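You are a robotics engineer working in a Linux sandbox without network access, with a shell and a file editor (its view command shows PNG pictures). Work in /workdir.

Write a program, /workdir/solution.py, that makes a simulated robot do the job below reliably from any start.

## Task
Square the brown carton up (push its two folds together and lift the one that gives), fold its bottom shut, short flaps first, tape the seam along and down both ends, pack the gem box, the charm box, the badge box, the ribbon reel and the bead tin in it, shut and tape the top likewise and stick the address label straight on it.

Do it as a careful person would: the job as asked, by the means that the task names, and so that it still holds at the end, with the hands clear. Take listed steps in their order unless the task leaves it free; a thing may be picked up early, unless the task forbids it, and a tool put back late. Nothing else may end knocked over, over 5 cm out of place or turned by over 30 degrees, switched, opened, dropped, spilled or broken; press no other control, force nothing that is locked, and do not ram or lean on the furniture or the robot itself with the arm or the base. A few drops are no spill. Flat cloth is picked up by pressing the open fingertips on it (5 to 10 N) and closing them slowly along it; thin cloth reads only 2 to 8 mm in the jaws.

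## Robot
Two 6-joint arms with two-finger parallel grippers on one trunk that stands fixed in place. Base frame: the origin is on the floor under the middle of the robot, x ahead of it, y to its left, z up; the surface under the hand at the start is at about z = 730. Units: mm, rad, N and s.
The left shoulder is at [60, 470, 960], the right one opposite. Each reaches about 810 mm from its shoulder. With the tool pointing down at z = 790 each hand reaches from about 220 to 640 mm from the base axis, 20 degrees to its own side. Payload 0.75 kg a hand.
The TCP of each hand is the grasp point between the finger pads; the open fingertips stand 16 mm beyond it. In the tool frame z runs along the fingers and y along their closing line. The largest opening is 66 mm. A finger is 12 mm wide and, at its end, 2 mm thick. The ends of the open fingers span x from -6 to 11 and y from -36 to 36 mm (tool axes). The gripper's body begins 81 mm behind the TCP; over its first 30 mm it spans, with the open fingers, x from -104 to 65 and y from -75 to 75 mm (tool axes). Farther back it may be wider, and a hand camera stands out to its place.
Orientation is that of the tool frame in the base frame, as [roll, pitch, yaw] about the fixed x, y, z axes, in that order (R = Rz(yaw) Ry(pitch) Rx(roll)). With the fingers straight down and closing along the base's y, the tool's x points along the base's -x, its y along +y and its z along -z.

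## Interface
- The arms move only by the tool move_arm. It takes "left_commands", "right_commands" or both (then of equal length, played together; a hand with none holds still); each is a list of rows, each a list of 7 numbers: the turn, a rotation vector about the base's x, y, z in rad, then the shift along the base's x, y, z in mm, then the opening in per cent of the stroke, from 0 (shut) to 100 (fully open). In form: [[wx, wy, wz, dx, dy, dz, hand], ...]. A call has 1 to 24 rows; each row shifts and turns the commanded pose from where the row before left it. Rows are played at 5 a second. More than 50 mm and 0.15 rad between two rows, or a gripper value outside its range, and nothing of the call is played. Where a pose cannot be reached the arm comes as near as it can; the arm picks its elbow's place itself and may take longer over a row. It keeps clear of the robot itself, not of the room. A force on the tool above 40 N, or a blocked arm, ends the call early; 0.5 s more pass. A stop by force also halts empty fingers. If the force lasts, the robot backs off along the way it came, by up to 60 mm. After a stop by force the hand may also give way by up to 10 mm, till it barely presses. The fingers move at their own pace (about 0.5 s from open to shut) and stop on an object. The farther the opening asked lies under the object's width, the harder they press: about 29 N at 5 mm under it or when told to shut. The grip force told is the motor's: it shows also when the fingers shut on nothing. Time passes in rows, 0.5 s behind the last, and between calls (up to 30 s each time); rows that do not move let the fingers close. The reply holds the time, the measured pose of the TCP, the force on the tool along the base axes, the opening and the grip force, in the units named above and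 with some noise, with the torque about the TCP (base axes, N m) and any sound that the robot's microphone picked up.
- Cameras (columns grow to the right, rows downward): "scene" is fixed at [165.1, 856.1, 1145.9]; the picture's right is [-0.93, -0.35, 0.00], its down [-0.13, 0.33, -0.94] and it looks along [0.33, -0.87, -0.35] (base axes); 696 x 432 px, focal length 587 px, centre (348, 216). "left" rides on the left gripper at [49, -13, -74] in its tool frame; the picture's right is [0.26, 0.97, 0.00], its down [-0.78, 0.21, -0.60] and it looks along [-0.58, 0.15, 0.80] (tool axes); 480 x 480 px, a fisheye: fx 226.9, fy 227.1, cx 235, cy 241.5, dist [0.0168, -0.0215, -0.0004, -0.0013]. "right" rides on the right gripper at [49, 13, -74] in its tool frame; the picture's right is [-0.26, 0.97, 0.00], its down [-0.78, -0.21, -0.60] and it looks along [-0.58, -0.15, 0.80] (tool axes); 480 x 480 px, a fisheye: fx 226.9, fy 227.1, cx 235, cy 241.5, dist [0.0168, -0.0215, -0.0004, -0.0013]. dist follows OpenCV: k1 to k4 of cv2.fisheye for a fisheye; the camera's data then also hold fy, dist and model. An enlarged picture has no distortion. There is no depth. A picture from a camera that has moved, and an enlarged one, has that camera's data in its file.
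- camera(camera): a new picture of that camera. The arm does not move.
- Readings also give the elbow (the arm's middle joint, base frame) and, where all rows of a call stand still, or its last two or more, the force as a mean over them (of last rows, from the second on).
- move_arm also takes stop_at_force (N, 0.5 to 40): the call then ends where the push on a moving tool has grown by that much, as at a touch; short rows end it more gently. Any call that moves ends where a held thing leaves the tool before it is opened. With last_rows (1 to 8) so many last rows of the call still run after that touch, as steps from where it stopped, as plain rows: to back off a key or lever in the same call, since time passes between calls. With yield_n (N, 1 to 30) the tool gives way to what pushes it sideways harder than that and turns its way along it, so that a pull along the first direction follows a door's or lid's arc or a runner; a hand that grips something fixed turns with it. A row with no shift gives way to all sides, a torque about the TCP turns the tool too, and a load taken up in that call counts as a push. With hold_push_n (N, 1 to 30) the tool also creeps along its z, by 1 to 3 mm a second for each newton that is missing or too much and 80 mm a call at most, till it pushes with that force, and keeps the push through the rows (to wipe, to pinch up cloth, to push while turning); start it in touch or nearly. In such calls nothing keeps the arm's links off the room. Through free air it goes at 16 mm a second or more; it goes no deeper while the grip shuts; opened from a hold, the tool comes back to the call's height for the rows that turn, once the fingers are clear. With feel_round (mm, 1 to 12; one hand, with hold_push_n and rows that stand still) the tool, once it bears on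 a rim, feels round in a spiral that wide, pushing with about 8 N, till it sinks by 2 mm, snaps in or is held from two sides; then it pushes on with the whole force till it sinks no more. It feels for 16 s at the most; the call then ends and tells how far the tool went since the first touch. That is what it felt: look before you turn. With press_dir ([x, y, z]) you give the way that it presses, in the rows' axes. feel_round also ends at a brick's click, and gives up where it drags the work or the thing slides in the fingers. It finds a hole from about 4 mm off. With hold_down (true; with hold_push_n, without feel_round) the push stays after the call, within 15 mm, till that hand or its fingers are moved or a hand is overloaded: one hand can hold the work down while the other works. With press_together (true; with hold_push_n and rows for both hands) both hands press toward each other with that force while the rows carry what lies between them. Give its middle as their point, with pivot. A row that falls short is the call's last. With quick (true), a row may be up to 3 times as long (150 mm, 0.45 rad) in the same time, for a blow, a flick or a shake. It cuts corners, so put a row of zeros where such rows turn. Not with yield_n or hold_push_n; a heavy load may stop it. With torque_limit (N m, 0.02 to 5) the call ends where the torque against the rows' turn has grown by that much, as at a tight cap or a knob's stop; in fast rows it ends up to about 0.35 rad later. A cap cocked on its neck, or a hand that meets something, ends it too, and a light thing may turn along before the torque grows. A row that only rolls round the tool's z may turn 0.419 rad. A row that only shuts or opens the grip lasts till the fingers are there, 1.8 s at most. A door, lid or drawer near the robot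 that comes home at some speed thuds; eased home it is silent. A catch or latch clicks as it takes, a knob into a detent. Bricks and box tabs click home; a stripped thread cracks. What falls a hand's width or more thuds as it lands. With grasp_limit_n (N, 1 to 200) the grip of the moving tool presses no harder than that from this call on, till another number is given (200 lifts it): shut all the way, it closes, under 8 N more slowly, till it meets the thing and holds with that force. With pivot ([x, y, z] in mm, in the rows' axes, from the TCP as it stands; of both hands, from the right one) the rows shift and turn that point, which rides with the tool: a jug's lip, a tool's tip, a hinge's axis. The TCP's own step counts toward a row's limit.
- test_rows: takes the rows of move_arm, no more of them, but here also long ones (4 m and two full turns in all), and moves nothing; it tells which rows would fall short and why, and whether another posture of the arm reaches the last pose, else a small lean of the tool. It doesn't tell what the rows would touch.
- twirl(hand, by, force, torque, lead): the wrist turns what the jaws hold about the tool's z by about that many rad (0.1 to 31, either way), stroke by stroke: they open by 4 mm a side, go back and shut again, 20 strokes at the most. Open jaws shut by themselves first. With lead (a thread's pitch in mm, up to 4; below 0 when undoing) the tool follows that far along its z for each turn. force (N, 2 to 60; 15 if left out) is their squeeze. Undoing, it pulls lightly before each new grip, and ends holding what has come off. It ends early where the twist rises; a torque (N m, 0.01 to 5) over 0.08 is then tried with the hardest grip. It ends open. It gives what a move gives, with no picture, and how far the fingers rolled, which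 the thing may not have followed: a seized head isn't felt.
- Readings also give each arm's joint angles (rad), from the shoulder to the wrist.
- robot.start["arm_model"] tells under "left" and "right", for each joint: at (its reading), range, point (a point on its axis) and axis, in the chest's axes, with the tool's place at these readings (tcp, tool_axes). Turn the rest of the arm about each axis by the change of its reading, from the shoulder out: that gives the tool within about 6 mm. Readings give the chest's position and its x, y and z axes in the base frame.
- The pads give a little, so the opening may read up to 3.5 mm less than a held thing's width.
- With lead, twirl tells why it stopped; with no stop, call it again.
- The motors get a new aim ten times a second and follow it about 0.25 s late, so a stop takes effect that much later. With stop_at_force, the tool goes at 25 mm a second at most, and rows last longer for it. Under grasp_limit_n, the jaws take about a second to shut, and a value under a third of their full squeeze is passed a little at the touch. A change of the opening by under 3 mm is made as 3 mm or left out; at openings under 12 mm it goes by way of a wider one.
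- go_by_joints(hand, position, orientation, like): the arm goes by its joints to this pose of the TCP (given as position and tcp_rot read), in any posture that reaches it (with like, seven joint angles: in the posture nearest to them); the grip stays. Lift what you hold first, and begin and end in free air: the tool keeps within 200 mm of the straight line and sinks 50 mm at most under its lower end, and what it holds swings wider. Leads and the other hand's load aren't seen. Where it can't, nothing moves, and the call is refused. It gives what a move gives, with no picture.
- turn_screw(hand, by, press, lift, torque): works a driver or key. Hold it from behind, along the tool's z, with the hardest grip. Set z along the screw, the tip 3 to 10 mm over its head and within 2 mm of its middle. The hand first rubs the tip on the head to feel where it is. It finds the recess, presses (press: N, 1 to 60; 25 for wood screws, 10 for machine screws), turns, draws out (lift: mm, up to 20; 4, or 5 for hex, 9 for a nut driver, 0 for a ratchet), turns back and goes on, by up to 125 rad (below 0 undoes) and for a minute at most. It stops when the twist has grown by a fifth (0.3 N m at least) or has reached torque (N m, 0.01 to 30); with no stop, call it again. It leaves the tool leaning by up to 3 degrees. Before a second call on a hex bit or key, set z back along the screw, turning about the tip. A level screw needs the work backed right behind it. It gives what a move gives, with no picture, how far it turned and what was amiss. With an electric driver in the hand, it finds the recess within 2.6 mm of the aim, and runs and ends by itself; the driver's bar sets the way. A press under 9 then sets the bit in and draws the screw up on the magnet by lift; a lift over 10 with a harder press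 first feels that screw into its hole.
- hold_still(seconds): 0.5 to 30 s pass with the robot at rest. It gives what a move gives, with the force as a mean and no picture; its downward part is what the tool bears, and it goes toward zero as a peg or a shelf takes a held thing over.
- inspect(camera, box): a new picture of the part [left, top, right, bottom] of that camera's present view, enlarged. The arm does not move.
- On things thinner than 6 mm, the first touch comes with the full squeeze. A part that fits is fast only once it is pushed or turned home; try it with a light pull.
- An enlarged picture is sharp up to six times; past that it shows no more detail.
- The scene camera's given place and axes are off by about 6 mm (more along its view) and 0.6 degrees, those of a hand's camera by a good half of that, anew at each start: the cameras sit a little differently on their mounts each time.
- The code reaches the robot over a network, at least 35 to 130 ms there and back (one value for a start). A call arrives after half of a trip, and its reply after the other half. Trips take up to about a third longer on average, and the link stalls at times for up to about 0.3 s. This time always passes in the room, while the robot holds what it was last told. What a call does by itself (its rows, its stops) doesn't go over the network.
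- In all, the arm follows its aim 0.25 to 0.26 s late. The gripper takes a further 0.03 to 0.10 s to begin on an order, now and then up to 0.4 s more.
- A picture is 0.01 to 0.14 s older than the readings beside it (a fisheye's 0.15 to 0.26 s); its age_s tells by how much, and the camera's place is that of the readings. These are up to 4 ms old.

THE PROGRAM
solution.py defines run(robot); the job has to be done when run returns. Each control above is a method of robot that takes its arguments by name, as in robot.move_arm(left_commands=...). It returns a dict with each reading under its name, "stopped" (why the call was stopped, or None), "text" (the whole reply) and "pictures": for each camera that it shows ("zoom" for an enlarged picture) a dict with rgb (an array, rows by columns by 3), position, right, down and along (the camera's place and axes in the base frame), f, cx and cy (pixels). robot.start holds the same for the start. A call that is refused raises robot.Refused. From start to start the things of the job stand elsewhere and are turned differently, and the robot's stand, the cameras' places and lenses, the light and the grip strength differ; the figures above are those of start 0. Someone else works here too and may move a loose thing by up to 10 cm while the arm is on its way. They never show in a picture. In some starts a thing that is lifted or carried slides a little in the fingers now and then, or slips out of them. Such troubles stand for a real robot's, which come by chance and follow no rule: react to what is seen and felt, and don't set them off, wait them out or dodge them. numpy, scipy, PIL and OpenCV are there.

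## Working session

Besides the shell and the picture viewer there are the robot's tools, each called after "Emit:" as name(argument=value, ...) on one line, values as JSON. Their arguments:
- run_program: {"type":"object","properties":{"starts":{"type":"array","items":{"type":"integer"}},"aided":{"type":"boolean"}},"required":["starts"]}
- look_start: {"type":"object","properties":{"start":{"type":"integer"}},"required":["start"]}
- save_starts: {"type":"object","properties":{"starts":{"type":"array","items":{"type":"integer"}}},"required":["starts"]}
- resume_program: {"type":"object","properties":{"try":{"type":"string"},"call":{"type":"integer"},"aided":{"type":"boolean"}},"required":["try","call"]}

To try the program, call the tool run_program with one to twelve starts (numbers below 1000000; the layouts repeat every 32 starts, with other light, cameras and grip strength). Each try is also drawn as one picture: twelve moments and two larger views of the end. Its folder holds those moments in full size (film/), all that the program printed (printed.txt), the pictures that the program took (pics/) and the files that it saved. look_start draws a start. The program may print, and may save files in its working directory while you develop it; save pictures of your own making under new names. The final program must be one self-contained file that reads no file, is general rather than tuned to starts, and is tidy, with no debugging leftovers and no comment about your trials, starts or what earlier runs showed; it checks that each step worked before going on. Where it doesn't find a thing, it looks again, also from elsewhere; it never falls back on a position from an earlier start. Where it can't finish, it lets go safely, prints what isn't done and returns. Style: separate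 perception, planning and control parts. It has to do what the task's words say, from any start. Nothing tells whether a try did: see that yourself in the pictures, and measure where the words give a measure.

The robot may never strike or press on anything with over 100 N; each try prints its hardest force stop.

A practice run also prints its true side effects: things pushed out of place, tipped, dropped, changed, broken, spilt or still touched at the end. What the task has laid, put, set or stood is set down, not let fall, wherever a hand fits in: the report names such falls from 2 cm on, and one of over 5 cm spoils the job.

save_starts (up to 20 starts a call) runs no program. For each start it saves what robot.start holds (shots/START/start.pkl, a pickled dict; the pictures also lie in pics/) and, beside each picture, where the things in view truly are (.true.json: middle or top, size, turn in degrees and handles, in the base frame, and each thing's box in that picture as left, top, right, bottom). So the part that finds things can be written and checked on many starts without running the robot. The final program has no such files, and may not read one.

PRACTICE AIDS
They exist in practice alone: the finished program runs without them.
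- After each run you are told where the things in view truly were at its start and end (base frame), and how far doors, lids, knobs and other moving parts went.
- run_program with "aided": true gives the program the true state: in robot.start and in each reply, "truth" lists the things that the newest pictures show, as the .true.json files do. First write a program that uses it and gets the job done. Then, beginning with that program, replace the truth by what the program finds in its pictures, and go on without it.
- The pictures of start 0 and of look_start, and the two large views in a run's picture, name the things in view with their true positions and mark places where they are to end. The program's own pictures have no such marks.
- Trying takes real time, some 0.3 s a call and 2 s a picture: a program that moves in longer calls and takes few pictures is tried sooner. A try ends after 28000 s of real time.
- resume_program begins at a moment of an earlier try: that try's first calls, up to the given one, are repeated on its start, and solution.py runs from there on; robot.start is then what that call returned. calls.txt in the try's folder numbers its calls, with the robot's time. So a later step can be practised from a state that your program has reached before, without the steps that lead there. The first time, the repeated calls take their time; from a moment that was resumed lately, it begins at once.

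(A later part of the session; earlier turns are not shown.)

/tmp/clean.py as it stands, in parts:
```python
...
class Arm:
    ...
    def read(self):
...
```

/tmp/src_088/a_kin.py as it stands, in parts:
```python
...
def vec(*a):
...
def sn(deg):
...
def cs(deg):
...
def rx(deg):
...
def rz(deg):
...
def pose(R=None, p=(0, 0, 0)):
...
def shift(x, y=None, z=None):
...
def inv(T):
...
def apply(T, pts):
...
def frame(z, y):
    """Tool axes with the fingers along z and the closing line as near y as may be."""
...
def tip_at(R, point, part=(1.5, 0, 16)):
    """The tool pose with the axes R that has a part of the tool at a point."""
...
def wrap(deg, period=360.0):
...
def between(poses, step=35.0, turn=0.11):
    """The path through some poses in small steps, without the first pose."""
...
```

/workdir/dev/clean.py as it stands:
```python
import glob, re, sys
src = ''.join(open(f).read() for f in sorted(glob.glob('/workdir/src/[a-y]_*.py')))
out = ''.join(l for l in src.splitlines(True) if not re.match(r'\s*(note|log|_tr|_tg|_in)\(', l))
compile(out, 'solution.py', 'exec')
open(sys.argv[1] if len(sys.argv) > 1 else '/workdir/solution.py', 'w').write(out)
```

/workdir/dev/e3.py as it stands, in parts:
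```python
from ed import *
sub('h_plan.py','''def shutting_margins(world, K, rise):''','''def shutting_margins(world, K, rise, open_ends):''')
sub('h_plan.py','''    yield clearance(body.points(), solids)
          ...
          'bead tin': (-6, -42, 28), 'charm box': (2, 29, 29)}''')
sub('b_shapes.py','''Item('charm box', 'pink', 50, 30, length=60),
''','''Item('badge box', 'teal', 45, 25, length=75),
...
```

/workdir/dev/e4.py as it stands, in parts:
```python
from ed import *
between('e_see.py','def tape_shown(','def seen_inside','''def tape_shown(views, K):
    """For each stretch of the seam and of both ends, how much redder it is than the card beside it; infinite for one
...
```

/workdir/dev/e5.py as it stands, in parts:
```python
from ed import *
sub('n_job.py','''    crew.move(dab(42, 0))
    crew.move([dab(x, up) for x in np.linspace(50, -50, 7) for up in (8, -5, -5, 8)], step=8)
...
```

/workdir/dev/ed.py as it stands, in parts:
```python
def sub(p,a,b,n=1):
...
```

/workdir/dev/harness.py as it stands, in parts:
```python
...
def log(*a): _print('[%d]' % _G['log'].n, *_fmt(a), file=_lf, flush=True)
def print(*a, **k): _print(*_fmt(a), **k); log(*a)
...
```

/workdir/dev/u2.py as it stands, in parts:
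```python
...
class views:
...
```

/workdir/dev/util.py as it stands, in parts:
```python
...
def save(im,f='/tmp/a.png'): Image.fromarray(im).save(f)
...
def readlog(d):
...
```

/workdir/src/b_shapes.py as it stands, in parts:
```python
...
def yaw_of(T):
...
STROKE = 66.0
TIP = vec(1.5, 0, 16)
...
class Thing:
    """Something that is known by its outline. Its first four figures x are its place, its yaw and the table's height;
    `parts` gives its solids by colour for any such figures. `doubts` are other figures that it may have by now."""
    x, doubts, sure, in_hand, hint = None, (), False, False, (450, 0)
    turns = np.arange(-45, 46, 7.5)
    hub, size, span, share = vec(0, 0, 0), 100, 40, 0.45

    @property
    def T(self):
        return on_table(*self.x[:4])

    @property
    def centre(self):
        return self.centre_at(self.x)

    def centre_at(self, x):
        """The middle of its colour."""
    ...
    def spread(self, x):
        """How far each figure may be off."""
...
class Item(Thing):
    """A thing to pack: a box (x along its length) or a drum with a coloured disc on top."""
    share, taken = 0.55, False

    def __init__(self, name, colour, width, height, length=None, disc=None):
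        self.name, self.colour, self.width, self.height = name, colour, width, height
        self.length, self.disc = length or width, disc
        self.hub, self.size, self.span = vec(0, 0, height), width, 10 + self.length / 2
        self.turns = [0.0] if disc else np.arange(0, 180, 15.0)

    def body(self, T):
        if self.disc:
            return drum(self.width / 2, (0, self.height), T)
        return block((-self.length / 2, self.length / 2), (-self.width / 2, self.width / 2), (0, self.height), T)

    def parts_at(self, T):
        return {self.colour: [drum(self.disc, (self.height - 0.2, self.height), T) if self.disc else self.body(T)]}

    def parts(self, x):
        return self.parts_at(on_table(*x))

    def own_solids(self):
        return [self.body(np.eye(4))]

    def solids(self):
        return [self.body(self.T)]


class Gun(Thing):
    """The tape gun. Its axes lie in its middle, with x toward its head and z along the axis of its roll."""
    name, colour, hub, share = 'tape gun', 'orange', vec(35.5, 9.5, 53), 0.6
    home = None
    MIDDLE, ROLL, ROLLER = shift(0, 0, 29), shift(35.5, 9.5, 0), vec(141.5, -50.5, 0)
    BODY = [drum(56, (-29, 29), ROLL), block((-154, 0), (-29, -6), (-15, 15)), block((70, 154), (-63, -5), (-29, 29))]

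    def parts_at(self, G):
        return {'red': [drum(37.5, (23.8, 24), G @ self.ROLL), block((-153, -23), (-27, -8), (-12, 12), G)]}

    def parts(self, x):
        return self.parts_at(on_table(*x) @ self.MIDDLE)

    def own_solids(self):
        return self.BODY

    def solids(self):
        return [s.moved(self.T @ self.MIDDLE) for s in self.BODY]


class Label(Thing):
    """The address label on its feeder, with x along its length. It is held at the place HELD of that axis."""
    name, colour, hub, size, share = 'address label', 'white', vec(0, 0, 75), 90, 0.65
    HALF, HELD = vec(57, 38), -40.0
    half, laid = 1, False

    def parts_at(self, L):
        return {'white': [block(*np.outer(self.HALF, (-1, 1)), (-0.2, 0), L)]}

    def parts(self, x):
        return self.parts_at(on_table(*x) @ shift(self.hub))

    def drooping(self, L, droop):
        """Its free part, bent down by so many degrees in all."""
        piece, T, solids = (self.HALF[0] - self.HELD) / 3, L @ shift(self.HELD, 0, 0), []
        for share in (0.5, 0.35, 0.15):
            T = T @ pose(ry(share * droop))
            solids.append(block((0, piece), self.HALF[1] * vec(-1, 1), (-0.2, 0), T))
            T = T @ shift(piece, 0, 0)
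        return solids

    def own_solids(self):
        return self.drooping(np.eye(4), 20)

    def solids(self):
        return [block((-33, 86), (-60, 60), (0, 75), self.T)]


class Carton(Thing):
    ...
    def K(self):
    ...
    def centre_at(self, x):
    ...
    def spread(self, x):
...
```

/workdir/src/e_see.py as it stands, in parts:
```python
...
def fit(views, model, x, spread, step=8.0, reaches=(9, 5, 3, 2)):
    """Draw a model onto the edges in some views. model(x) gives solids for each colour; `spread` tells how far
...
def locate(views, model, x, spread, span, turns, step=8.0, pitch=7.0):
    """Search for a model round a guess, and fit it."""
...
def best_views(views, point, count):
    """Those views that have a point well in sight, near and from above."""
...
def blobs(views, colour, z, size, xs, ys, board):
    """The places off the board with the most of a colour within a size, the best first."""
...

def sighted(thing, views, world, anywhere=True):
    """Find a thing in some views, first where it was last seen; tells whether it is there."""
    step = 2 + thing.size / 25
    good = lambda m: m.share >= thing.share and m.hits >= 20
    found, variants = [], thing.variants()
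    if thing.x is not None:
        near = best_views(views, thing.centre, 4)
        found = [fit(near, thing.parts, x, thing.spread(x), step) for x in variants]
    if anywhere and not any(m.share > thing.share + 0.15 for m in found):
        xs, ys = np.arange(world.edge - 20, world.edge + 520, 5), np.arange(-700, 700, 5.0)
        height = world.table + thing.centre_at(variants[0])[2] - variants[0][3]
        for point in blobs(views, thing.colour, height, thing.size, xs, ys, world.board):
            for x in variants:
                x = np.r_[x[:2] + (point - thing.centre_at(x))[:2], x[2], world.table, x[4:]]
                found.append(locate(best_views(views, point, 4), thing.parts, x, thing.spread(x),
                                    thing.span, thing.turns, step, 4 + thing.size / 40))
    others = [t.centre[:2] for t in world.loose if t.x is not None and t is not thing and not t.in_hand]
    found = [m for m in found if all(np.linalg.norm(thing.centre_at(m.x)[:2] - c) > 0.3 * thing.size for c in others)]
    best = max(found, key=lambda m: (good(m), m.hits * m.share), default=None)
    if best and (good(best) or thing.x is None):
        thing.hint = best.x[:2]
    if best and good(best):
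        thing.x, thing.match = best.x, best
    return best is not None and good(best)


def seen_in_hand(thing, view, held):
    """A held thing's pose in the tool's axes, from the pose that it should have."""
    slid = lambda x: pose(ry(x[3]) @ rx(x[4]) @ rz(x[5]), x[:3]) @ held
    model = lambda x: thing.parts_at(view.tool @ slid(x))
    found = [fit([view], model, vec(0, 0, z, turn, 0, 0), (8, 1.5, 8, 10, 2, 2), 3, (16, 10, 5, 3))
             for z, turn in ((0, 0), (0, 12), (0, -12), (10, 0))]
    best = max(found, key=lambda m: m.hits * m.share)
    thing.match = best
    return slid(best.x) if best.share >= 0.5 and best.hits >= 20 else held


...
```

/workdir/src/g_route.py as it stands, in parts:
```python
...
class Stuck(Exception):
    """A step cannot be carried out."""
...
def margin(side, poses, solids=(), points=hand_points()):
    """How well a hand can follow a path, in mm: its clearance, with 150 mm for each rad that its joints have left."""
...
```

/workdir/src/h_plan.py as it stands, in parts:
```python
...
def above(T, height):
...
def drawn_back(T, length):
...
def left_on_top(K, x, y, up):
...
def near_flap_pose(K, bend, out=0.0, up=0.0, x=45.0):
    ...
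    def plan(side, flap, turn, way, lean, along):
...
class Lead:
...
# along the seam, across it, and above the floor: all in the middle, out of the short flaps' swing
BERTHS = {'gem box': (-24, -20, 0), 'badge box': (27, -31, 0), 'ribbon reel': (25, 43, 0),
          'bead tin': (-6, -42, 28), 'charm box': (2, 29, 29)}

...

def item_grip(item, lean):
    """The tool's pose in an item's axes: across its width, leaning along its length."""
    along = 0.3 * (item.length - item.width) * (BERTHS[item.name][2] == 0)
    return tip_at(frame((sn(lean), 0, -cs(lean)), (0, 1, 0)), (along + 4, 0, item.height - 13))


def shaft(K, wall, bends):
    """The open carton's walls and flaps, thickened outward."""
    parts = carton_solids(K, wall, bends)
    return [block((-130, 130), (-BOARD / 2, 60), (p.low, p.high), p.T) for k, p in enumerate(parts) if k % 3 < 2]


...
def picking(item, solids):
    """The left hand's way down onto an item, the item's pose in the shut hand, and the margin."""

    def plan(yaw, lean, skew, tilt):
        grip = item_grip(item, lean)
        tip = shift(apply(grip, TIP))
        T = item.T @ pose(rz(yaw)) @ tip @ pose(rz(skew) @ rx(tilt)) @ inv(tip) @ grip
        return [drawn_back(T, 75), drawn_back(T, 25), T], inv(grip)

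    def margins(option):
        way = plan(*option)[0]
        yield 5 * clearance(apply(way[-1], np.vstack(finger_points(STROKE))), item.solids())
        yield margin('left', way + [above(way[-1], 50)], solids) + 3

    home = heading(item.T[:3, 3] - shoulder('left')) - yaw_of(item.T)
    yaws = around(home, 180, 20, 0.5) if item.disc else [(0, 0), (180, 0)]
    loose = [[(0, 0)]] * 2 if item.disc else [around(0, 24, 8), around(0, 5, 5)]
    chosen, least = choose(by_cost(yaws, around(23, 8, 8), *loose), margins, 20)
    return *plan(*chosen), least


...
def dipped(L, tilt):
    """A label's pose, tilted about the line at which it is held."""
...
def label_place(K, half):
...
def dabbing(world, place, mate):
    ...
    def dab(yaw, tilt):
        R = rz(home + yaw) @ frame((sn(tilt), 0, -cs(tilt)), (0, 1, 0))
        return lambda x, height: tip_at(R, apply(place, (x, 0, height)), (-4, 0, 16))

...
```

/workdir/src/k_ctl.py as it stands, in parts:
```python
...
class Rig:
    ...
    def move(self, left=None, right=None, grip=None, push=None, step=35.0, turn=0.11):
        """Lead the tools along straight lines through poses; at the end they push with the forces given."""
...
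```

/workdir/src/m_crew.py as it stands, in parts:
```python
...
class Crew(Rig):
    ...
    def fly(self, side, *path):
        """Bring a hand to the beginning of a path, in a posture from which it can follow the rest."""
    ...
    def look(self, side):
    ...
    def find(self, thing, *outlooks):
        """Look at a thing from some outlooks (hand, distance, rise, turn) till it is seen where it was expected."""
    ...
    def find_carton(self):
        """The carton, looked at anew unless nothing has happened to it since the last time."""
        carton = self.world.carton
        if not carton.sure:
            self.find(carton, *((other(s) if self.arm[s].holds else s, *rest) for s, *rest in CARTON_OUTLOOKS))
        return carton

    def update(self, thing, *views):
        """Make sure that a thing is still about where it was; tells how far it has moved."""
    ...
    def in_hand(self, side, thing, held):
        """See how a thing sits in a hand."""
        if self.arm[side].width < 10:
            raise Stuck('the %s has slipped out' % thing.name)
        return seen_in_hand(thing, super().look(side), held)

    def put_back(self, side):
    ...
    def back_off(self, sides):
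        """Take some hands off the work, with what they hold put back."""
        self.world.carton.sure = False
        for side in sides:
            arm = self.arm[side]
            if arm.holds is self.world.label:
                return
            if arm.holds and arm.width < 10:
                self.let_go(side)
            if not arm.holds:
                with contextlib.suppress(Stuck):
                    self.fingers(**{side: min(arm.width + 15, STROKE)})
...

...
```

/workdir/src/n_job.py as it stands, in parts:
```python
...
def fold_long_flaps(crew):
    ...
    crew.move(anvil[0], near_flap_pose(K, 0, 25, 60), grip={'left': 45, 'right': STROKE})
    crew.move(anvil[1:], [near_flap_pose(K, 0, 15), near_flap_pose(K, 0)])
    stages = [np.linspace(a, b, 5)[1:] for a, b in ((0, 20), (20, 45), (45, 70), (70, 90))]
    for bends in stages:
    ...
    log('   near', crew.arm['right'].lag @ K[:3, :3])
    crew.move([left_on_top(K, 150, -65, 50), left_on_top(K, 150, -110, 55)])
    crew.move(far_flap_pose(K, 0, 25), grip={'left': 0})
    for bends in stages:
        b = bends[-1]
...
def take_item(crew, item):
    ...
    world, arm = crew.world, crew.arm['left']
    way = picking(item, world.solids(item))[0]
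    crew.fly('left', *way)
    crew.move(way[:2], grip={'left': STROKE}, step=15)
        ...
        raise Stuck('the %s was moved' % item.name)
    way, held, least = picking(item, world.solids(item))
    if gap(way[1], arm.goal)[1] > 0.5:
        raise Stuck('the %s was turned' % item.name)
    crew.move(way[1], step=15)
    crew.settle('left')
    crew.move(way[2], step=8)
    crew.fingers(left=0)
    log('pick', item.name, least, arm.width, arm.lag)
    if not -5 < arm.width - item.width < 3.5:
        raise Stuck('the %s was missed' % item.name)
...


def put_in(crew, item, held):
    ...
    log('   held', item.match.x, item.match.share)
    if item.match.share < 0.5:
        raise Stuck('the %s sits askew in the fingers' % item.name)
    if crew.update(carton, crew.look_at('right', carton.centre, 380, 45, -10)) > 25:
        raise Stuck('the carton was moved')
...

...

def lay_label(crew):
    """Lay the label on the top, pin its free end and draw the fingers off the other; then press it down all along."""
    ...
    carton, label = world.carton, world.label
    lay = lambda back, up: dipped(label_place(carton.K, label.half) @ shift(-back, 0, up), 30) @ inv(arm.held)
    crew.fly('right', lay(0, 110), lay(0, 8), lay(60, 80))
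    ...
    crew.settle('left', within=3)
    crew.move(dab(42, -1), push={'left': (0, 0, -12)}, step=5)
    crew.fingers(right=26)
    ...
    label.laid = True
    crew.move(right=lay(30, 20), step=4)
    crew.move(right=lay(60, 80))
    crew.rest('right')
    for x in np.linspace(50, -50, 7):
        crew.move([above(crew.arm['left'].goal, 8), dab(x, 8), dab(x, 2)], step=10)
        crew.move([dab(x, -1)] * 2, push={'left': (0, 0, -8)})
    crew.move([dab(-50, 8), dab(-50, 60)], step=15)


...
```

```bash
cd /workdir/dev; grep -E "carton \[|   tape |hold" ../runs/095_start76/log.txt | awk -F'[][]' '$2>200 && $2<380' | cut -c1-120;  grep -E "carton \[|   tape |hold" ../runs/095_start79/log.txt | awk -F'[][]' '$2>200 && $2<380' | cut -c1-120; cat vs.py; python3 - <<'E'
from u2 import *
for r in ('095_start76','095_start79'): print([n for n in views(r) if 260<n<300])
E
```

```text
[207] hold [3.3 2.4 2.5]
[215] carton [370 -27 149 730  92  90  90  91  90 121] 0.61 err [0.8 2.8 0.3] -3.4 | BBF=90 BTF=-4 BW=91 FBF=90 FTF=0 LB
[276] carton [374 -38 155 731  89  90  90  90  87 121] 0.64 err [-1.8 -2.8  0.9] -0.6 | BBF=90 BTF=-4 BW=91 FBF=90 FTF=1
[282]    tape + + + + + + + + + + + 0 -1 11 10
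[288]    tape + + + + + + + + + + + 0 -1 + 11
[291] hold [-2.   0.1  2.4]
[297] carton [376 -39 155 730  89  90  90  90  87 121] 0.71 err [-1.1 -0.3  0.4] -1.1 | BBF=90 BTF=0 BW=91 FBF=90 FTF=2 
[356] carton [375 -47 158 731  89  90  90  88  86 121] 0.71 err [-1.3 -2.7  1. ] -0.6 | BBF=90 BTF=0 BW=91 FBF=90 FTF=1 
[362]    tape + + + + + + + + + + + + + 8 9
[204] hold [4.1 3.6 2.1]
[212] carton [428 -89 144 729  94  90  90  92  90 121] 0.70 err [10.5  3.2 -0.5] -1.3 | BBF=90 BTF=-1 BW=88 FBF=90 FTF=1
[270] carton [422 -99 148 730  93  90  90  92  85 121] 0.73 err [ 8.5 -0.   0.1] -0.4 | BBF=90 BTF=-1 BW=88 FBF=90 FTF=2
[276]    tape + + + + + + 9 10 11 + + 1 1 6 7
[282]    tape + + + + + + + + + + + 1 1 + +
[285] hold [-0.3  2.1  1.7]
[291] carton [424 -98 147 730  93  90  90  88  87 121] 0.74 err [10.1  2.6  0. ] -0.6 | BBF=90 BTF=-1 BW=88 FBF=90 FTF=2
[346] carton [ 428 -104  149  730   94   90   90   86   84  121] 0.75 err [8.2 0.3 0.1] 0.1 | BBF=90 BTF=-1 BW=88 FBF=90
[352]    tape + + + + + + + + + + + + + 5 5
from u2 import *
V=views(sys.argv[1]); ns=[int(a) for a in sys.argv[3:]] or list(V)
ims=[]
for n in ns:
    k=min(V,key=lambda m:abs(m-n)); im=V[k].rgb.copy(); cv2.putText(im,str(k),(5,20),0,0.7,(255,255,0),2); ims.append(im)
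save(tile(ims,int(sys.argv[2])))
[273, 276, 279, 282, 285, 288, 294, 297]
[267, 270, 273, 276, 279, 282, 288, 291, 294, 298]
```

```bash
cd /workdir/dev; sed -n 60,140p harness.py; cat ed.py
```

```text
        globals()['log']('      TG gun', (np.array(g['centre']) - G[:3, 3]) @ K[:3, :3], {k: v for k, v in g.items() if k in ('yaw', 'tilt')}, 'lean %.0f' % (90 - np.degrees(np.arcsin(-G[2, 0]))), 'carton', apply(inv(K), c['centre']), c['yaw'], c.get('tilt'))
class _Pick(_pk.Pickler):
    def persistent_id(self, o):
        if isinstance(o, _Log): return 'log'
        if isinstance(o, type) and o.__name__ in globals() and globals()[o.__name__] is o and o.__module__ == Crew.__module__: return o.__name__
class _Unpick(_pk.Unpickler):
    def persistent_load(self, n): return _G['log'] if n == 'log' else globals()[n]
def _key(r): return '%.0f_%.0f_%.0f' % (r['left_position'][0] // 1, r['right_position'][1] // 1, r['t'] // 1)
def run(robot):
    log = _G['log'] = _Log(robot); first = 0
    if robot.start['t'] > 5:
        best = None
        for f in _glob.glob('/workdir/runs/*/state_*.key'):
            t, *p = map(float, open(f).read().split()); d = abs(t - robot.start['t']) / 20 + np.abs(np.r_[robot.start['left_position'], robot.start['right_position']] - p).max()
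            if best is None or (round(d, 1), -_os.path.getmtime(f)) < best[0]: best = ((round(d, 1), -_os.path.getmtime(f)), f)
        first, log.n, crew = _Unpick(open(best[1][:-4] + '.pkl', 'rb')).load(); crew.reply = robot.start; name = best[1].split('state_')[1][:-4]; first = _STEPNAMES.index({'packspot': 'turn', 'topspot': 'pack'}.get(name, name)) + 1
        c = crew.world.carton
        if len(c.x) == 9: c.x = np.r_[c.x, c.__dict__.pop('rise', 0) or 0]; crew.world.gun.home = None
        print('resumed', best[1][14:], best[0][0])
    else: crew = Crew(log)
    _G['crew'] = crew; open('src.py', 'w').write(open('solution.py').read()) if _os.path.exists('solution.py') else None
    try:
        for k, (_, *step) in list(enumerate(STEPS))[first:]:
            name = _STEPNAMES[k]; t0 = _time.process_time(); persist(crew, *step); crew.wait(0.5); r = crew.reply; crew.reply = {a: b for a, b in r.items() if a != 'pictures'}
            _Pick(open('state_%s.pkl' % name, 'wb')).dump((k + 1, log.n, crew)); open('state_%s.key' % name, 'w').write(' '.join(map(str, [r['t'], *r['left_position'], *r['right_position']])))
            print('== %s %d (cpu %.0f)' % (name, log.n, _time.process_time() - t0), np.round(crew.world.carton.x[[0, 1, 2, 4]]).astype(int))
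            if name == 'survey':
                w = crew.world; print('   table %.1f E %.0f' % (w.table, w.edge), 'gun', w.gun.x[:2], 'label', w.label.x[:3], 'shares', vec(*[t.match.share for t in w.loose]) * 10)
            if name == _STOP: break
    except (Stuck, robot.Refused) as e:
        print('FAILED', repr(e))
    except Exception as e:
        print('CRASH', repr(e), _trace(e))
    finally:
        import resource; globals()['log']('rss', resource.getrusage(resource.RUSAGE_SELF).ru_maxrss // 1024)
def _in(item, view):
    w = _G['crew'].world; K = w.carton.K; T = _G['log'].fresh; ok = _sighted(item, [view], w, False)
    bad = [(n[:5], t.get('tilt')) for n, t in T.items() if any(n == i.name for i in w.packed + [item]) and t.get('tilt', 0) > 12]
    (note if bad or not ok else log)('   in', item.name[:5], ok, apply(inv(K), item.T[:3, 3]) - BERTHS[item.name] - (0, 0, FLOOR), bad)
def sub(p,a,b,n=1):
    p='/workdir/src/'+p; s=open(p).read(); assert s.count(a)>=1,('missing',a); assert n==0 or s.count(a)==n,('count',s.count(a),a); open(p,'w').write(s.replace(a,b))
def between(p,a,b,new):
    p='/workdir/src/'+p; s=open(p).read(); i=s.index(a); j=s.index(b,i+1) if b else len(s); open(p,'w').write(s[:i]+new+s[j:])
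```

```bash
cd /workdir/dev; cat > ed1.py <<'E'
from ed import *
# skewed grips
sub('h_plan.py','''    def plan(yaw, lean, skew, tilt):
        grip = item_grip(item, lean)
        tip = shift(apply(grip, TIP))
        T = item.T @ pose(rz(yaw)) @ tip @ pose(rz(skew) @ rx(tilt)) @ inv(tip) @ grip
        return [drawn_back(T, 75), drawn_back(T, 25), T], inv(grip)
''','''    def plan(yaw, lean, skew, tilt):
        T = item.T @ pose(rz(yaw)) @ item_grip(item, lean, skew, tilt)
        return [drawn_back(T, 75), drawn_back(T, 25), T], inv(item_grip(item, lean, np.clip(skew, -7, 7), 0.7 * tilt))
''')
sub('h_plan.py','''the item's pose in the shut hand, and the margin."""''','''the item's pose in the shut hand (the pads leave it a little askew), and the margin."""''')
between('h_plan.py','def item_grip','def shaft','''def item_grip(item, lean, skew=0.0, tilt=0.0):
    """The tool's pose in an item's axes: across its width, leaning along its length."""
    along = 0.3 * (item.length - item.width) * (BERTHS[item.name][2] == 0)
    return tip_at(rz(skew) @ rx(tilt) @ frame((sn(lean), 0, -cs(lean)), (0, 1, 0)), (along + 4, 0, item.height - 13))


''')
sub('h_plan.py',"""'gem box': (-24, -20, 0), 'badge box': (27, -31, 0), 'ribbon reel': (25, 43, 0),
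          'bead tin': (-6, -42, 28)""","""'gem box': (-23, -20, 0), 'badge box': (32, -31, 0), 'ribbon reel': (26, 43, 0),
          'bead tin': (-5, -42, 28)""")
sub('h_plan.py','return lambda x, height: tip_at(R, apply(place, (x, 0, height)), (-4, 0, 16))','return lambda x, height: tip_at(R, apply(place, (x, 0, height)), (7, 0, 16))')
sub('e_see.py','(8, 1.5, 8, 10, 2, 2), 3','(8, 1.5, 8, 10, thing.play, thing.play), 3')
sub('e_see.py','''    """A held thing's pose in the tool's axes, from the pose that it should have."""''','''    """A held thing's pose in the tool's axes, from the pose that it should have; None if it is far from that."""''')
sub('e_see.py','''    thing.match = best
    return slid(best.x) if best.share >= 0.5 and best.hits >= 20 else held''','''    thing.match = best
    return slid(best.x) if best.share >= 0.5 and best.hits >= 20 else None''')
sub('m_crew.py','''        return seen_in_hand(thing, super().look(side), held)
''','''        held = seen_in_hand(thing, super().look(side), held)
        if held is None:
            raise Stuck('the %s sits askew in the fingers' % thing.name)
        return held
''')
sub('n_job.py','''    if item.match.share < 0.5:
        raise Stuck('the %s sits askew in the fingers' % item.name)
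''','')
sub('b_shapes.py','''    hub, size, span, share = vec(0, 0, 0), 100, 40, 0.45
''','''    hub, size, span, play = vec(0, 0, 0), 100, 40, 2
    shares = 0.45, 0.45  # how much of its outline must show where it is sought, and where it is only checked
''')
sub('b_shapes.py','    share, taken = 0.55, False\n','    shares, play, taken = (0.55, 0.55), 4, False\n')
sub('b_shapes.py',"name, colour, hub, share = 'tape gun', 'orange', vec(35.5, 9.5, 53), 0.6","name, colour, hub, shares = 'tape gun', 'orange', vec(35.5, 9.5, 53), (0.6, 0.35)")
sub('b_shapes.py',"name, colour, hub, size, share = 'address label', 'white', vec(0, 0, 75), 90, 0.65","name, colour, hub, size, shares = 'address label', 'white', vec(0, 0, 75), 90, (0.65, 0.65)")
between('e_see.py','def sighted','    others = ','''def sighted(thing, views, world, anywhere=True):
    """Find a thing in some views: where it was last seen, else anywhere or only near there. Tells whether it is there."""
    step, share = 2 + thing.size / 25, thing.shares[not anywhere]
    good = lambda m: m.share >= share and m.hits >= 15 + 5 * anywhere
    found, variants = [], thing.variants()
    if thing.x is not None:
        near = best_views(views, thing.centre, 4)
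        found = [fit(near, thing.parts, x, thing.spread(x), step) for x in variants]
    if not any(m.share > share + 0.15 for m in found):
        xs, ys = np.arange(world.edge - 20, world.edge + 520, 5), np.arange(-700, 700, 5.0)
        height = world.table + thing.centre_at(variants[0])[2] - variants[0][3]
        for point in blobs(views, thing.colour, height, thing.size, xs, ys, world.board) if anywhere else [thing.centre]:
            for x in variants:
                x = np.r_[x[:2] + (point - thing.centre_at(x))[:2], x[2], world.table if anywhere else x[3], x[4:]]
                found.append(locate(best_views(views, point, 4), thing.parts, x, thing.spread(x),
                                    thing.span, thing.turns, step, 4 + thing.size / 40))
''')
between('n_job.py',"    way = picking(item, world.solids(item))[0]\n","    crew.move(way[1], step=15)\n",'''    way, held, least = picking(item, world.solids(item))
    crew.fly('left', *way)
    crew.move(way[:2], grip={'left': STROKE}, step=15)
    expected = item.T
    if crew.update(item, crew.look('left')) > 12 or abs(wrap(yaw_of(item.T) - yaw_of(expected), 180)) > 20:
        raise Stuck('the %s was moved' % item.name)
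    item.x[2] = yaw_of(expected) + wrap(item.x[2] - yaw_of(expected), 180)
    way = [item.T @ inv(expected) @ T for T in way]
''')
# looks for the carton
sub('m_crew.py','''        if not carton.sure:
            self.find(carton,''','''        if not carton.sure:
            for arm in self.arm.values():
                arm.idle = not arm.busy
            self.find(carton,''')
# backing off
sub('m_crew.py','''        self.world.carton.sure = False
        for side in sides:
            arm = self.arm[side]
            if arm.holds is self.world.label:
                return
''','''        self.world.carton.sure = False
        with contextlib.suppress(Stuck):
            self.move(**{side: self.arm[side].at for side in sides}, step=10)
        for side in sides:
            arm = self.arm[side]
            if arm.holds is self.world.label:
                return
''')
sub('n_job.py','''    crew.move(anvil[1:], [near_flap_pose(K, 0, 15), near_flap_pose(K, 0)])
''','''    crew.arm['left'].way_out = anvil[1::-1]
    crew.move(anvil[1:], [near_flap_pose(K, 0, 15), near_flap_pose(K, 0)])
''')
sub('n_job.py','''    crew.move([left_on_top(K, 150, -65, 50), left_on_top(K, 150, -110, 55)])
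''','''    crew.move([left_on_top(K, 150, -65, 50), left_on_top(K, 150, -110, 55)])
    crew.arm['left'].way_out = None
''')
# dabs
sub('n_job.py',"crew.move(dab(42, -1), push={'left': (0, 0, -12)}, step=5)","crew.move(dab(42, -1), push={'left': (0, 0, -18)}, step=5)")
sub('n_job.py','''        crew.move([above(crew.arm['left'].goal, 8), dab(x, 8), dab(x, 2)], step=10)
        crew.move([dab(x, -1)] * 2, push={'left': (0, 0, -8)})
    crew.move([dab(-50, 8), dab(-50, 60)], step=15)
''','''        crew.move(above(crew.arm['left'].goal, 12), step=6)
        crew.move([dab(x, 12), dab(x, 3)], step=10)
        crew.move([dab(x, -2)] * 2, push={'left': (0, 0, -10)})
    crew.move(dab(-50, 12), step=6)
    crew.move(dab(-50, 60), step=15)
''')
E
python3 ed1.py; grep -n "\.share\b" ../src/*.py | grep -v "m\.share\|match.share\|best.share"; grep -n "def wrap" -A4 ../src/a_kin.py; grep -n "def tip_at" -A5 ../src/a_kin.py; grep -n "def seen_inside" -A14 ../src/e_see.py
```

```text
../src/e_see.py:80:        self.x, self.hits, self.share = x, hits, share
98:def wrap(deg, period=360.0):
99-    return (deg + period / 2) % period - period / 2
100-
101-
102-def heading(v):
83:def tip_at(R, point, part=(1.5, 0, 16)):
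84-    """The tool pose with the axes R that has a part of the tool at a point."""
85-    return pose(R, np.asarray(point, float) - R @ np.asarray(part, float))
86-
87-
88-def blend(A, B, s):
235:def seen_inside(item, view, K):
236-    """Whether enough of an item's colour shows in the open carton, thin lines left out."""
237-    grid = np.stack(np.meshgrid(np.arange(-120, 121.0), np.arange(-82, 83.0), [0.0], indexing='ij'), -1)[:, :, 0]
238-    px = view.project(apply(K, grid))
239-    coloured = sample(view.tint(item.colour), px) * sample(view.free, px) > 0.6
240-    return ndimage.binary_opening(coloured, np.ones((4, 4))).sum() > 500
```

```bash
cd /workdir; cat > solution.py <<'E'
import numpy as np
from scipy.spatial.transform import Rotation as Ro
def run(robot):
    a=np.radians(150.44); X=np.array([np.cos(a),np.sin(a),0]); Y=np.array([-np.sin(a),np.cos(a),0]); Z=np.array([0,0,1.]); K=np.array([X,Y,Z]).T
    st={'r':robot.start}
    def tip():
        r=st['r']; return np.array(r['right_position'])+Ro.from_euler('xyz',r['right_tcp_rot']).as_matrix()@[1.5,0,16]
    t0=tip()
    def show(tag):
        r=st['r']; print(tag,np.round((tip()-t0)@K,1),np.round(np.array(r['right_force'])@K),r['right_width'],np.round(np.array(r['left_force'])@K),r['stopped'],[l for l in r['text'].split('\n') if l.startswith('heard') or 'reach' in l])
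    def mv(tag,d=(0,0,0),w=(0,0,0),n=6,g=39.):
        row=[*map(float,K@np.radians(w)/n),*map(float,K@np.array(d,float)/n),g]
        st['r']=robot.move_arm(right_commands=[row]*n,pivot=[float(x) for x in tip()-np.array(st['r']['right_position'])]); show(tag)
    def pics():
        robot.camera(camera='left'); robot.camera(camera='right')
    show('start'); pics()
    mv('back',(24,0,-6)); pics()
    for k in range(2):
        mv('tilt',(0,0,0),(0,25,0)); pics()
        mv('pull',(-30,0,4),n=8); pics()
        if (tip()-t0)@X<-12: print('FREE'); return
        mv('back',(30,0,-4))
    mv('untilt',(0,0,0),(0,-50,0),n=10)
    mv('twist',(0,0,0),(0,0,30)); mv('twist',(0,0,0),(0,0,-60),n=12); mv('twist',(0,0,0),(0,0,30))
    mv('pull',(-30,0,4),n=8); pics()
    if (tip()-t0)@X<-12: print('FREE'); return
    mv('pull',(-20,0,0),n=8); pics()
E
```

```text
(no output)
```

Emit:
resume_program(try="095_start71", call=751, aided=true)

```text
start 71: the program ran to its end; ended at 1264 s after 11 calls; force stops 0; side effects: oc label is still touched; oc carton back top is still touched; picture: runs/096_start71/film.png
truly, at the start (base frame, mm): gem box middle [396.0, 229.0, 744.0], turned -23.0 degrees; brown carton inside top [377.0, 25.0, 808.0], turned -104.0 degrees; charm box middle [651.0, 185.0, 745.0], turned 30.0 degrees; badge box middle [578.0, 360.0, 742.0], turned 158.0 degrees; ribbon reel middle [338.0, 322.0, 744.0], turned 28.0 degrees; bead tin middle [498.0, 259.0, 743.0], turned 176.0 degrees; address label middle [564.0, -560.0, 805.0], turned -68.0 degrees; brown carton back bottom flap middle [298.0, -110.0, 741.0], turned to 0.0 degrees (shut 90.0, open 0.0); brown carton right bottom flap middle [294.0, -145.0, 734.0], turned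 to -0.0 degrees (shut 90.0, open 0.0); brown carton back wall middle [380.0, -130.0, 741.0], turned to 178.0 degrees (shut 90.0, open 0.0); brown carton front bottom flap middle [334.0, 36.0, 732.0], turned to 0.0 degrees (shut 90.0, open 0.0); brown carton right wall middle [371.0, -164.0, 734.0], turned to 2.0 degrees (shut 90.0, open 0.0); brown carton left bottom flap middle [346.0, 69.0, 738.0], turned to 0.0 degrees (shut 90.0, open 0.0); brown carton left wall middle [423.0, 50.0, 738.0], turned to 2.0 degrees (shut 90.0, open 0.0); brown carton back top flap middle [461.0, -149.0, 741.0], turned to 0.0 degrees (shut 90.0, open 0.0); brown carton right top flap middle [449.0, -183.0, 734.0], turned to -0.0 degrees (shut 90.0, open 0.0)
truly, at the end (base frame, mm): brown carton middle [460.0, -11.0, 777.0], turned -27.0 degrees; address label middle [414.0, -110.0, 825.0], turned 63.0 degrees; brown carton left top flap middle [359.0, -45.0, 819.0], turned to 90.1 degrees (shut 90.0, open 0.0); brown carton right top flap middle [490.0, -112.0, 819.0], turned to 90.1 degrees (shut 90.0, open 0.0); brown carton back top flap middle [406.0, -113.0, 823.0], turned to 90.3 degrees (shut 90.0, open 0.0); brown carton front top flap middle [442.0, -45.0, 823.0], turned to 90.3 degrees (shut 90.0, open 0.0); brown carton left wall middle [325.0, -28.0, 777.0], turned to 90.3 degrees (shut 90.0, open 0.0); brown carton right wall middle [524.0, -130.0, 777.0], turned to 90.3 degrees (shut 90.0, open 0.0); brown carton back wall middle [389.0, -147.0, 777.0], turned to 89.7 degrees (shut 90.0, open 0.0); red tape gun middle [452.0, -385.0, 759.0], turned 0.0 degrees; carton leaflet middle [729.0, -111.0, 863.0], turned -93.0 degrees; label feeder middle [588.0, -550.0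, 767.0], turned -68.0 degrees
truly, parts that move: brown carton back bottom flap turns from 90 (shut) to 0 (open) degrees: 0 at the start, -1.9 to 90.5 on the way, 90 at the end; brown carton right bottom flap turns from 90 (shut) to 0 (open) degrees: -0 at the start, -0 to 155.2 on the way, 89.7 at the end; brown carton back wall turns from 90 (shut) to 0 (open) degrees: 178 at the start, 45.9 to 178 on the way, 89.7 at the end; brown carton front bottom flap turns from 90 (shut) to 0 (open) degrees: 0 at the start, -1.5 to 90.5 on the way, 90 at the end; brown carton right wall turns from 90 (shut) to 0 (open) degrees: 2 at the start, 2 to 134.1 on the way, 90.3 at the end; brown carton left bottom flap turns from 90 (shut) to 0 (open) degrees: 0 at the start, 0 to 153.6 on the way, 89.7 at the end; brown carton left wall turns from 90 (shut) to 0 (open) degrees: 2 at the start, 2 to 94.1 on the way, 90.3 at the end; brown carton back top flap turns from 90 (shut) to 0 (open) degrees: 0 at the start, -2.8 to 90.4 on the way, 90.3 at the end
start [0. 0. 0.] [20. 17. -0.] 26.5 [ 3. -3. 18.] None []
back [-0.6  0.  -0.3] [-11. -16.  -1.] 26.0 [ 4. -1. 18.] None []
tilt [-0.6 -0.   1.2] [ -8. -12.   0.] 25.7 [ 3. -1. 17.] None []
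pull [-27.3   4.2   6.2] [ 8. 11.  1.] 26.3 [ 3. -2. 18.] None []
FREE
```

```bash
cd /workdir/dev; ls ../runs/096_start71/pics | tail -20; python3 - <<'E'
from u2 import *
f=sorted(glob.glob('/workdir/runs/096_start71/pics/*right.png'))[-4:]; g=sorted(glob.glob('/workdir/runs/096_start71/pics/*left.png'))[-4:]
save(tile([np.array(Image.open(x).convert('RGB')) for x in f+g],4))
E
```

```text
812_left.json
812_left.png
813_right.json
813_right.png
815_left.json
815_left.png
816_right.json
816_right.png
818_left.json
818_left.png
819_right.json
819_right.png
821_left.json
821_left.png
822_right.json
822_right.png
```

View /tmp/a.png

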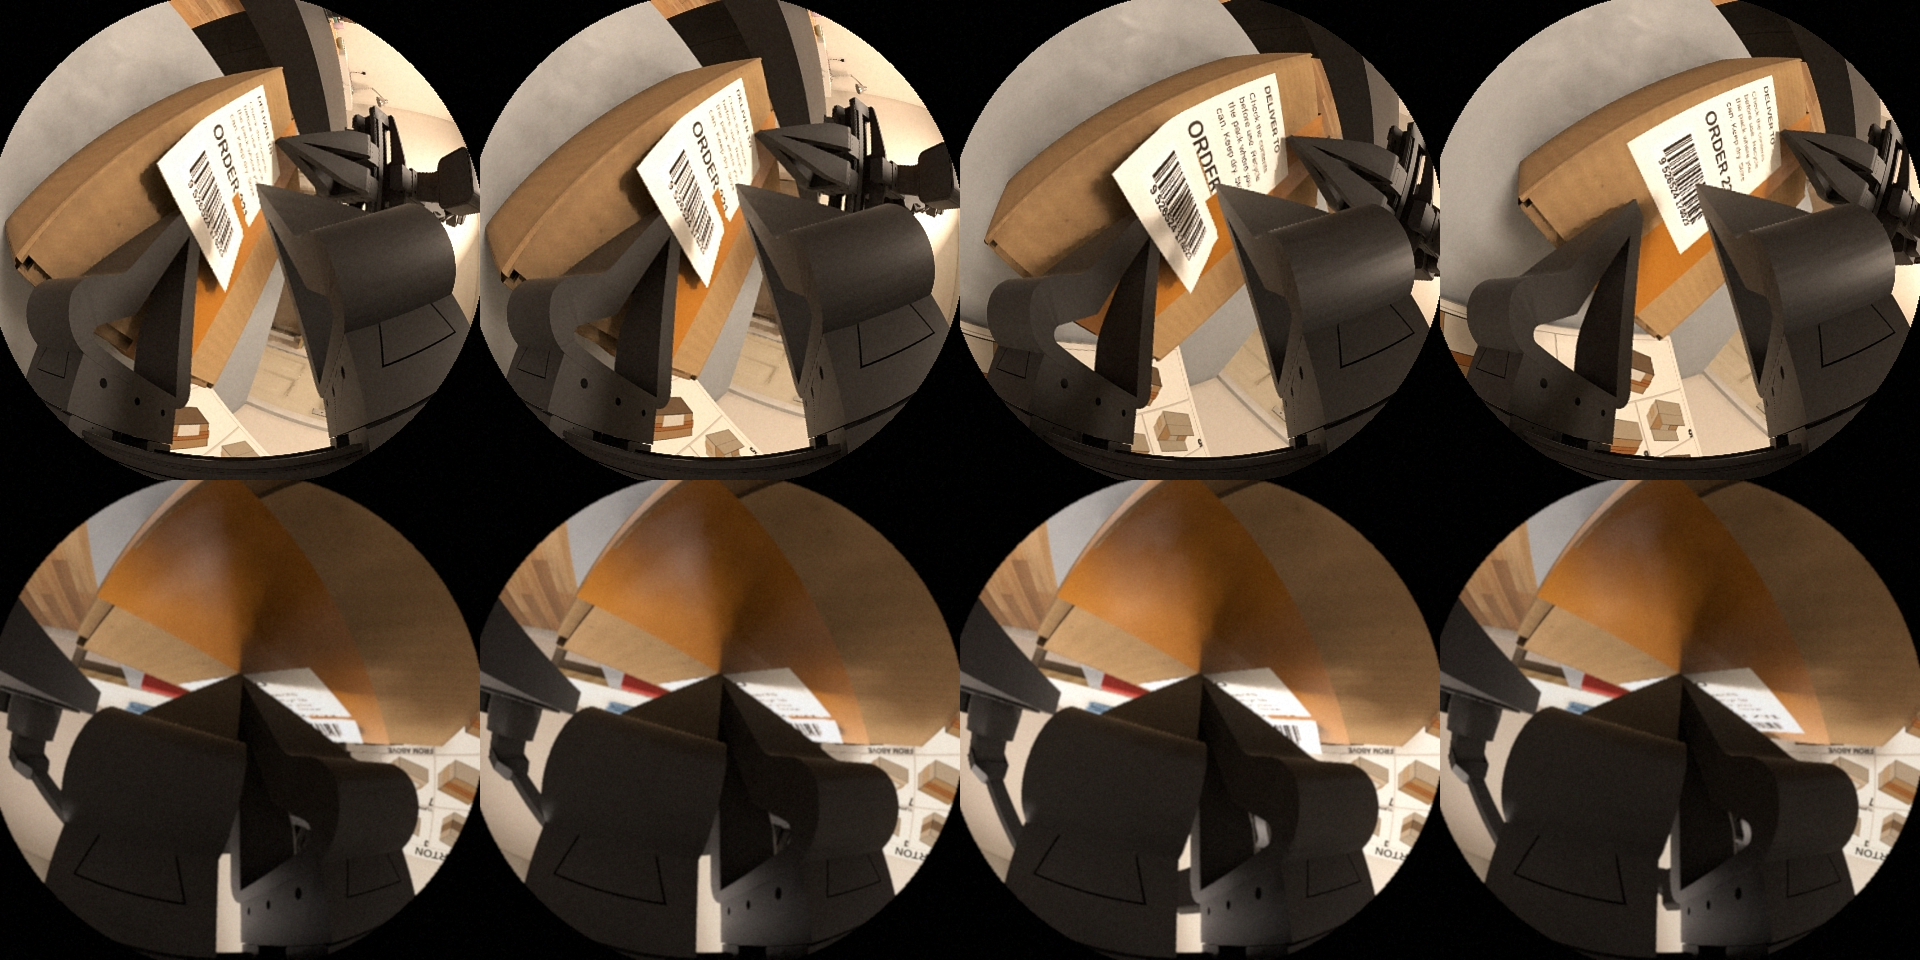

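```bash
cd /workdir/dev; cat > ed2.py <<'E'
from ed import *
sub('n_job.py','''def lay_label(crew):''','''def draw_off(crew, lay):
    """Draw the open fingers off the laid label; where it clings to the lower one, peel that off more steeply."""
    for tilt in (30, 55, 70):
        crew.move(right=lay(0, 10, tilt), step=6, turn=0.08)
        crew.move(right=lay(30, 20, tilt), step=4)
        log('   drawn', tilt, crew.arm['right'].lag)
        if np.linalg.norm(crew.arm['right'].lag) < 12:
            return crew.move(right=lay(60, 80, tilt))
    raise Stuck('the label clings to the fingers')


def lay_label(crew):''')
sub('n_job.py',"lay = lambda back, up: dipped(label_place(carton.K, label.half) @ shift(-back, 0, up), 30) @ inv(arm.held)","lay = lambda back, up, tilt=30: dipped(label_place(carton.K, label.half) @ shift(-back, 0, up), tilt) @ inv(arm.held)")
sub('n_job.py','''    crew.move(right=lay(30, 20), step=4)
    crew.move(right=lay(60, 80))
''','''    draw_off(crew, lay)
''')
E
python3 ed2.py; cd ../runs; grep -E "left the tool|slipped|was moved|not where|missed|nowhere" 09[1-5]_*/log.txt | grep -v "fold_short_flaps\|tape gun is not" | cut -c1-190
```

```text
092_start15/log.txt:[520]    [520] STOP stopped in row 3 (left hand): the held thing left the tool <pack:2306 pack_item:2285 take_item:2269>
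092_start15/log.txt:[581] the gem box is nowhere to be seen; backing off
092_start15/log.txt:[639] the gem box is nowhere to be seen; backing off
092_start23/log.txt:[483] the charm box is nowhere to be seen; backing off
092_start23/log.txt:[544] the charm box is nowhere to be seen; backing off
094_start42/log.txt:[371] the charm box is not where it was; backing off
094_start52/log.txt:[442] the bead tin is not where it was; backing off
094_start53/log.txt:[348] the gem box is not where it was; backing off
095_start77/log.txt:[603] the bead tin is not where it was; backing off
095_start77/log.txt:[771]    [771] STOP stopped in row 6 (right hand): the held thing left the tool <shut_carton:2277 tape_seam:2204 take_gun:2195>
095_start77/log.txt:[892]    [892] STOP stopped in row 8 (right hand): the held thing left the tool <shut_carton:2277 tape_seam:2249>
095_start78/log.txt:[351]    [351] STOP stopped in row 4 (left hand): the held thing left the tool <pack:2369 pack_item:2360 put_in:2325 go:1762>
```

```bash
cd /workdir/runs; awk -F'[][]' '$2>=338 && $2<=385' 095_start78/log.txt | cut -c1-150; echo; awk -F'[][]' '$2>=505 && $2<=530' 092_start15/log.txt | cut -c1-150; grep -h "gem box" 092_start15/truth* 2>/dev/null | head -3; ls 092_start15; cd ../dev; python3 - <<'E'
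from u2 import *
for r,a,b in (('092_start15',510,600),('095_start78',340,372)):
    last=None
    for n,name,kw,rp in readlog(r):
        if a<=n<=b:
            for t in rp.get('truth',[]):
                if t['name']=='gem box' and rp.get('pictures'):
                    s=str({k:v for k,v in t.items() if k not in('box','name','boxes')})
                    if s!=last: print(r,n,s[:250]); last=s
E
```

```text
[342] gem box [331 276  89 728] 0.97 err [ 2.2 -1. ] 0.1
[346]       unsettled left [ 1.2 -1.2  2.6] [ 0.3 -3.4 -2.7  6.6 -0.2 -4.5]
[348] pick gem box 27.09 48.2 [ 1.5 -0.2  0. ]
[351]    [351] STOP stopped in row 4 (left hand): the held thing left the tool <pack:2369 pack_item:2360 put_in:2325 go:1762>
[351] the grip was lost; backing off
[351]      at [351] pack_item:2360 put_in:2325 fly:1773 go:1762 swing:1720
[363] carton [410  44 135 730  85   2   0  -1   4  47] 0.82 err [ 4.5  5.3 -0.2] -0.3 | BBF=90 BTF=1 BW=88 FBF=90 FTF=1 LBF=90 LTF=-0 LW=92 RBF=90 RTF
[369] gem box [314 226  87 727] 0.98 err [ 3.9 -0.6] -0.0
[372] gem box [313 227  87 730] 0.87 err [3.2 0.4] 0.0
[379] gem box [312 226  87 727] 0.93 err [ 2.4 -1.2] -0.1
[383]       unsettled left [-1.2 -0.2  1.1] [-1.6 -5.1  2.1 -5.9  5.7  7.6]
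[385] pick gem box 20.22 48.2 [-0.6  1.3 -0.8]

[510] gem box [340 148 173 728] 0.79 err [ 8.5 -0.6] 0.0
[514] gem box [341 149 173 728] 0.89 err [9.7 0.5] -0.2
[520]    [520] STOP stopped in row 3 (left hand): the held thing left the tool <pack:2306 pack_item:2285 take_item:2269>
[520] the grip was lost; backing off
[520]      at [520] pack_item:2285 take_item:2269 fingers:1655
log.pkl
log.txt
pics
printed.txt
solution.py
src.py
state_square.key
state_square.pkl
state_stand.key
state_stand.pkl
state_survey.key
state_survey.pkl
state_tape.key
state_tape.pkl
state_turn.key
state_turn.pkl
092_start15 510 {'centre': [331.0, 149.0, 744.0], 'size': [100.0, 50.0, 28.0], 'yaw': 173.0, 'tilt': 0, 'foot_top_z': [730.0, 758.0]}
092_start15 530 {'centre': [337.0, 147.0, 755.0], 'size': [100.0, 50.0, 28.0], 'yaw': 144.0, 'tilt': 90, 'foot_top_z': [730.0, 780.0]}
095_start78 342 {'centre': [329.0, 277.0, 744.0], 'size': [100.0, 50.0, 28.0], 'yaw': -91.0, 'tilt': 0, 'foot_top_z': [730.0, 758.0]}
095_start78 359 {'centre': [310.0, 227.0, 744.0], 'size': [100.0, 50.0, 28.0], 'yaw': -93.0, 'tilt': 0, 'foot_top_z': [730.0, 758.0]}
```

```bash
cd /workdir/dev; cat > lint.py <<'E'
import ast, sys, collections, builtins
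src=open(sys.argv[1]).read(); t=ast.parse(src)
loads=collections.Counter(n.id for n in ast.walk(t) if isinstance(n,ast.Name) and isinstance(n.ctx,ast.Load))
attrs=collections.Counter(n.attr for n in ast.walk(t) if isinstance(n,ast.Attribute) and isinstance(n.ctx,ast.Load))
stores=set(n.id for n in ast.walk(t) if isinstance(n,ast.Name) and isinstance(n.ctx,ast.Store))|{n.name for n in ast.walk(t) if isinstance(n,(ast.FunctionDef,ast.ClassDef,ast.ExceptHandler))}|{n.arg for n in ast.walk(t) if isinstance(n,ast.arg)}|{(a.asname or a.name).split('.')[0] for n in ast.walk(t) if isinstance(n,(ast.Import,ast.ImportFrom)) for a in n.names}
print('undefined',[n for n in loads if n not in stores and not hasattr(builtins,n)])
for n in t.body:
    if isinstance(n,(ast.FunctionDef,ast.ClassDef)) and not loads[n.name] and n.name!='run': print('unused',n.name)
    if isinstance(n,ast.Assign):
        for m in ast.walk(n):
            if isinstance(m,ast.Name) and isinstance(m.ctx,ast.Store) and not loads[m.id]: print('unused',m.id)
    if isinstance(n,(ast.Import,ast.ImportFrom)):
        for a in n.names:
            if not loads[a.asname or a.name]: print('unused import',a.name)
    if isinstance(n,ast.ClassDef):
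        for m in n.body:
            if isinstance(m,ast.FunctionDef) and not attrs[m.name] and not m.name.startswith('__'): print('unused method',n.name,m.name)
            if isinstance(m,ast.Assign):
                for k in ast.walk(m):
                    if isinstance(k,ast.Name) and isinstance(k.ctx,ast.Store) and not attrs[k.id] and not loads[k.id]: print('unused attr',n.name,k.id)
for n in ast.walk(t):
    if isinstance(n,ast.Attribute) and isinstance(n.ctx,ast.Store) and not attrs[n.attr]: print('attr never read',n.attr,n.lineno)
    if isinstance(n,ast.FunctionDef):
        L={m.id for m in ast.walk(n) if isinstance(m,ast.Name) and isinstance(m.ctx,ast.Load)}
        for m in ast.walk(n):
            if isinstance(m,ast.Name) and isinstance(m.ctx,ast.Store) and m.id not in L and m.id!='_': print('unused local',n.name,m.id,m.lineno)
        for a in n.args.args:
            if a.arg not in L and a.arg!='self': print('unused arg',n.name,a.arg)
print('long lines',[(i+1,len(l)) for i,l in enumerate(src.split('\n')) if len(l)>140], len(src.split('\n')))
E
python3 clean.py /tmp/c.py; python3 lint.py /tmp/c.py; sed -n 1,30p ../src/a_kin.py
```

```text
undefined []
unused TIP
unused method View on_plane
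unused local carry_carton least 2030
unused local stand_at_best least 2081
unused local take_item least 2291
unused local take_label least 2362
unused arg spread x
unused local fly least 1765
long lines [(1739, 149), (2341, 146)] 2450
import contextlib
import functools
import itertools
import math
import re

import cv2
import numpy as np
from scipy import ndimage
from scipy.optimize import least_squares
from scipy.spatial.transform import Rotation

# ---------------------------------------------------------------- geometry
TABLE = 730.0
UP = np.array([0.0, 0.0, 1.0])
SIDE = {'left': 1.0, 'right': -1.0}


def vec(*a):
    return np.array(a, float)


def unit(a):
    a = np.asarray(a, float)
    return a / max(np.linalg.norm(a), 1e-12)


def rot(axis, deg):
    return Rotation.from_rotvec(unit(axis) * math.radians(deg)).as_matrix()
```

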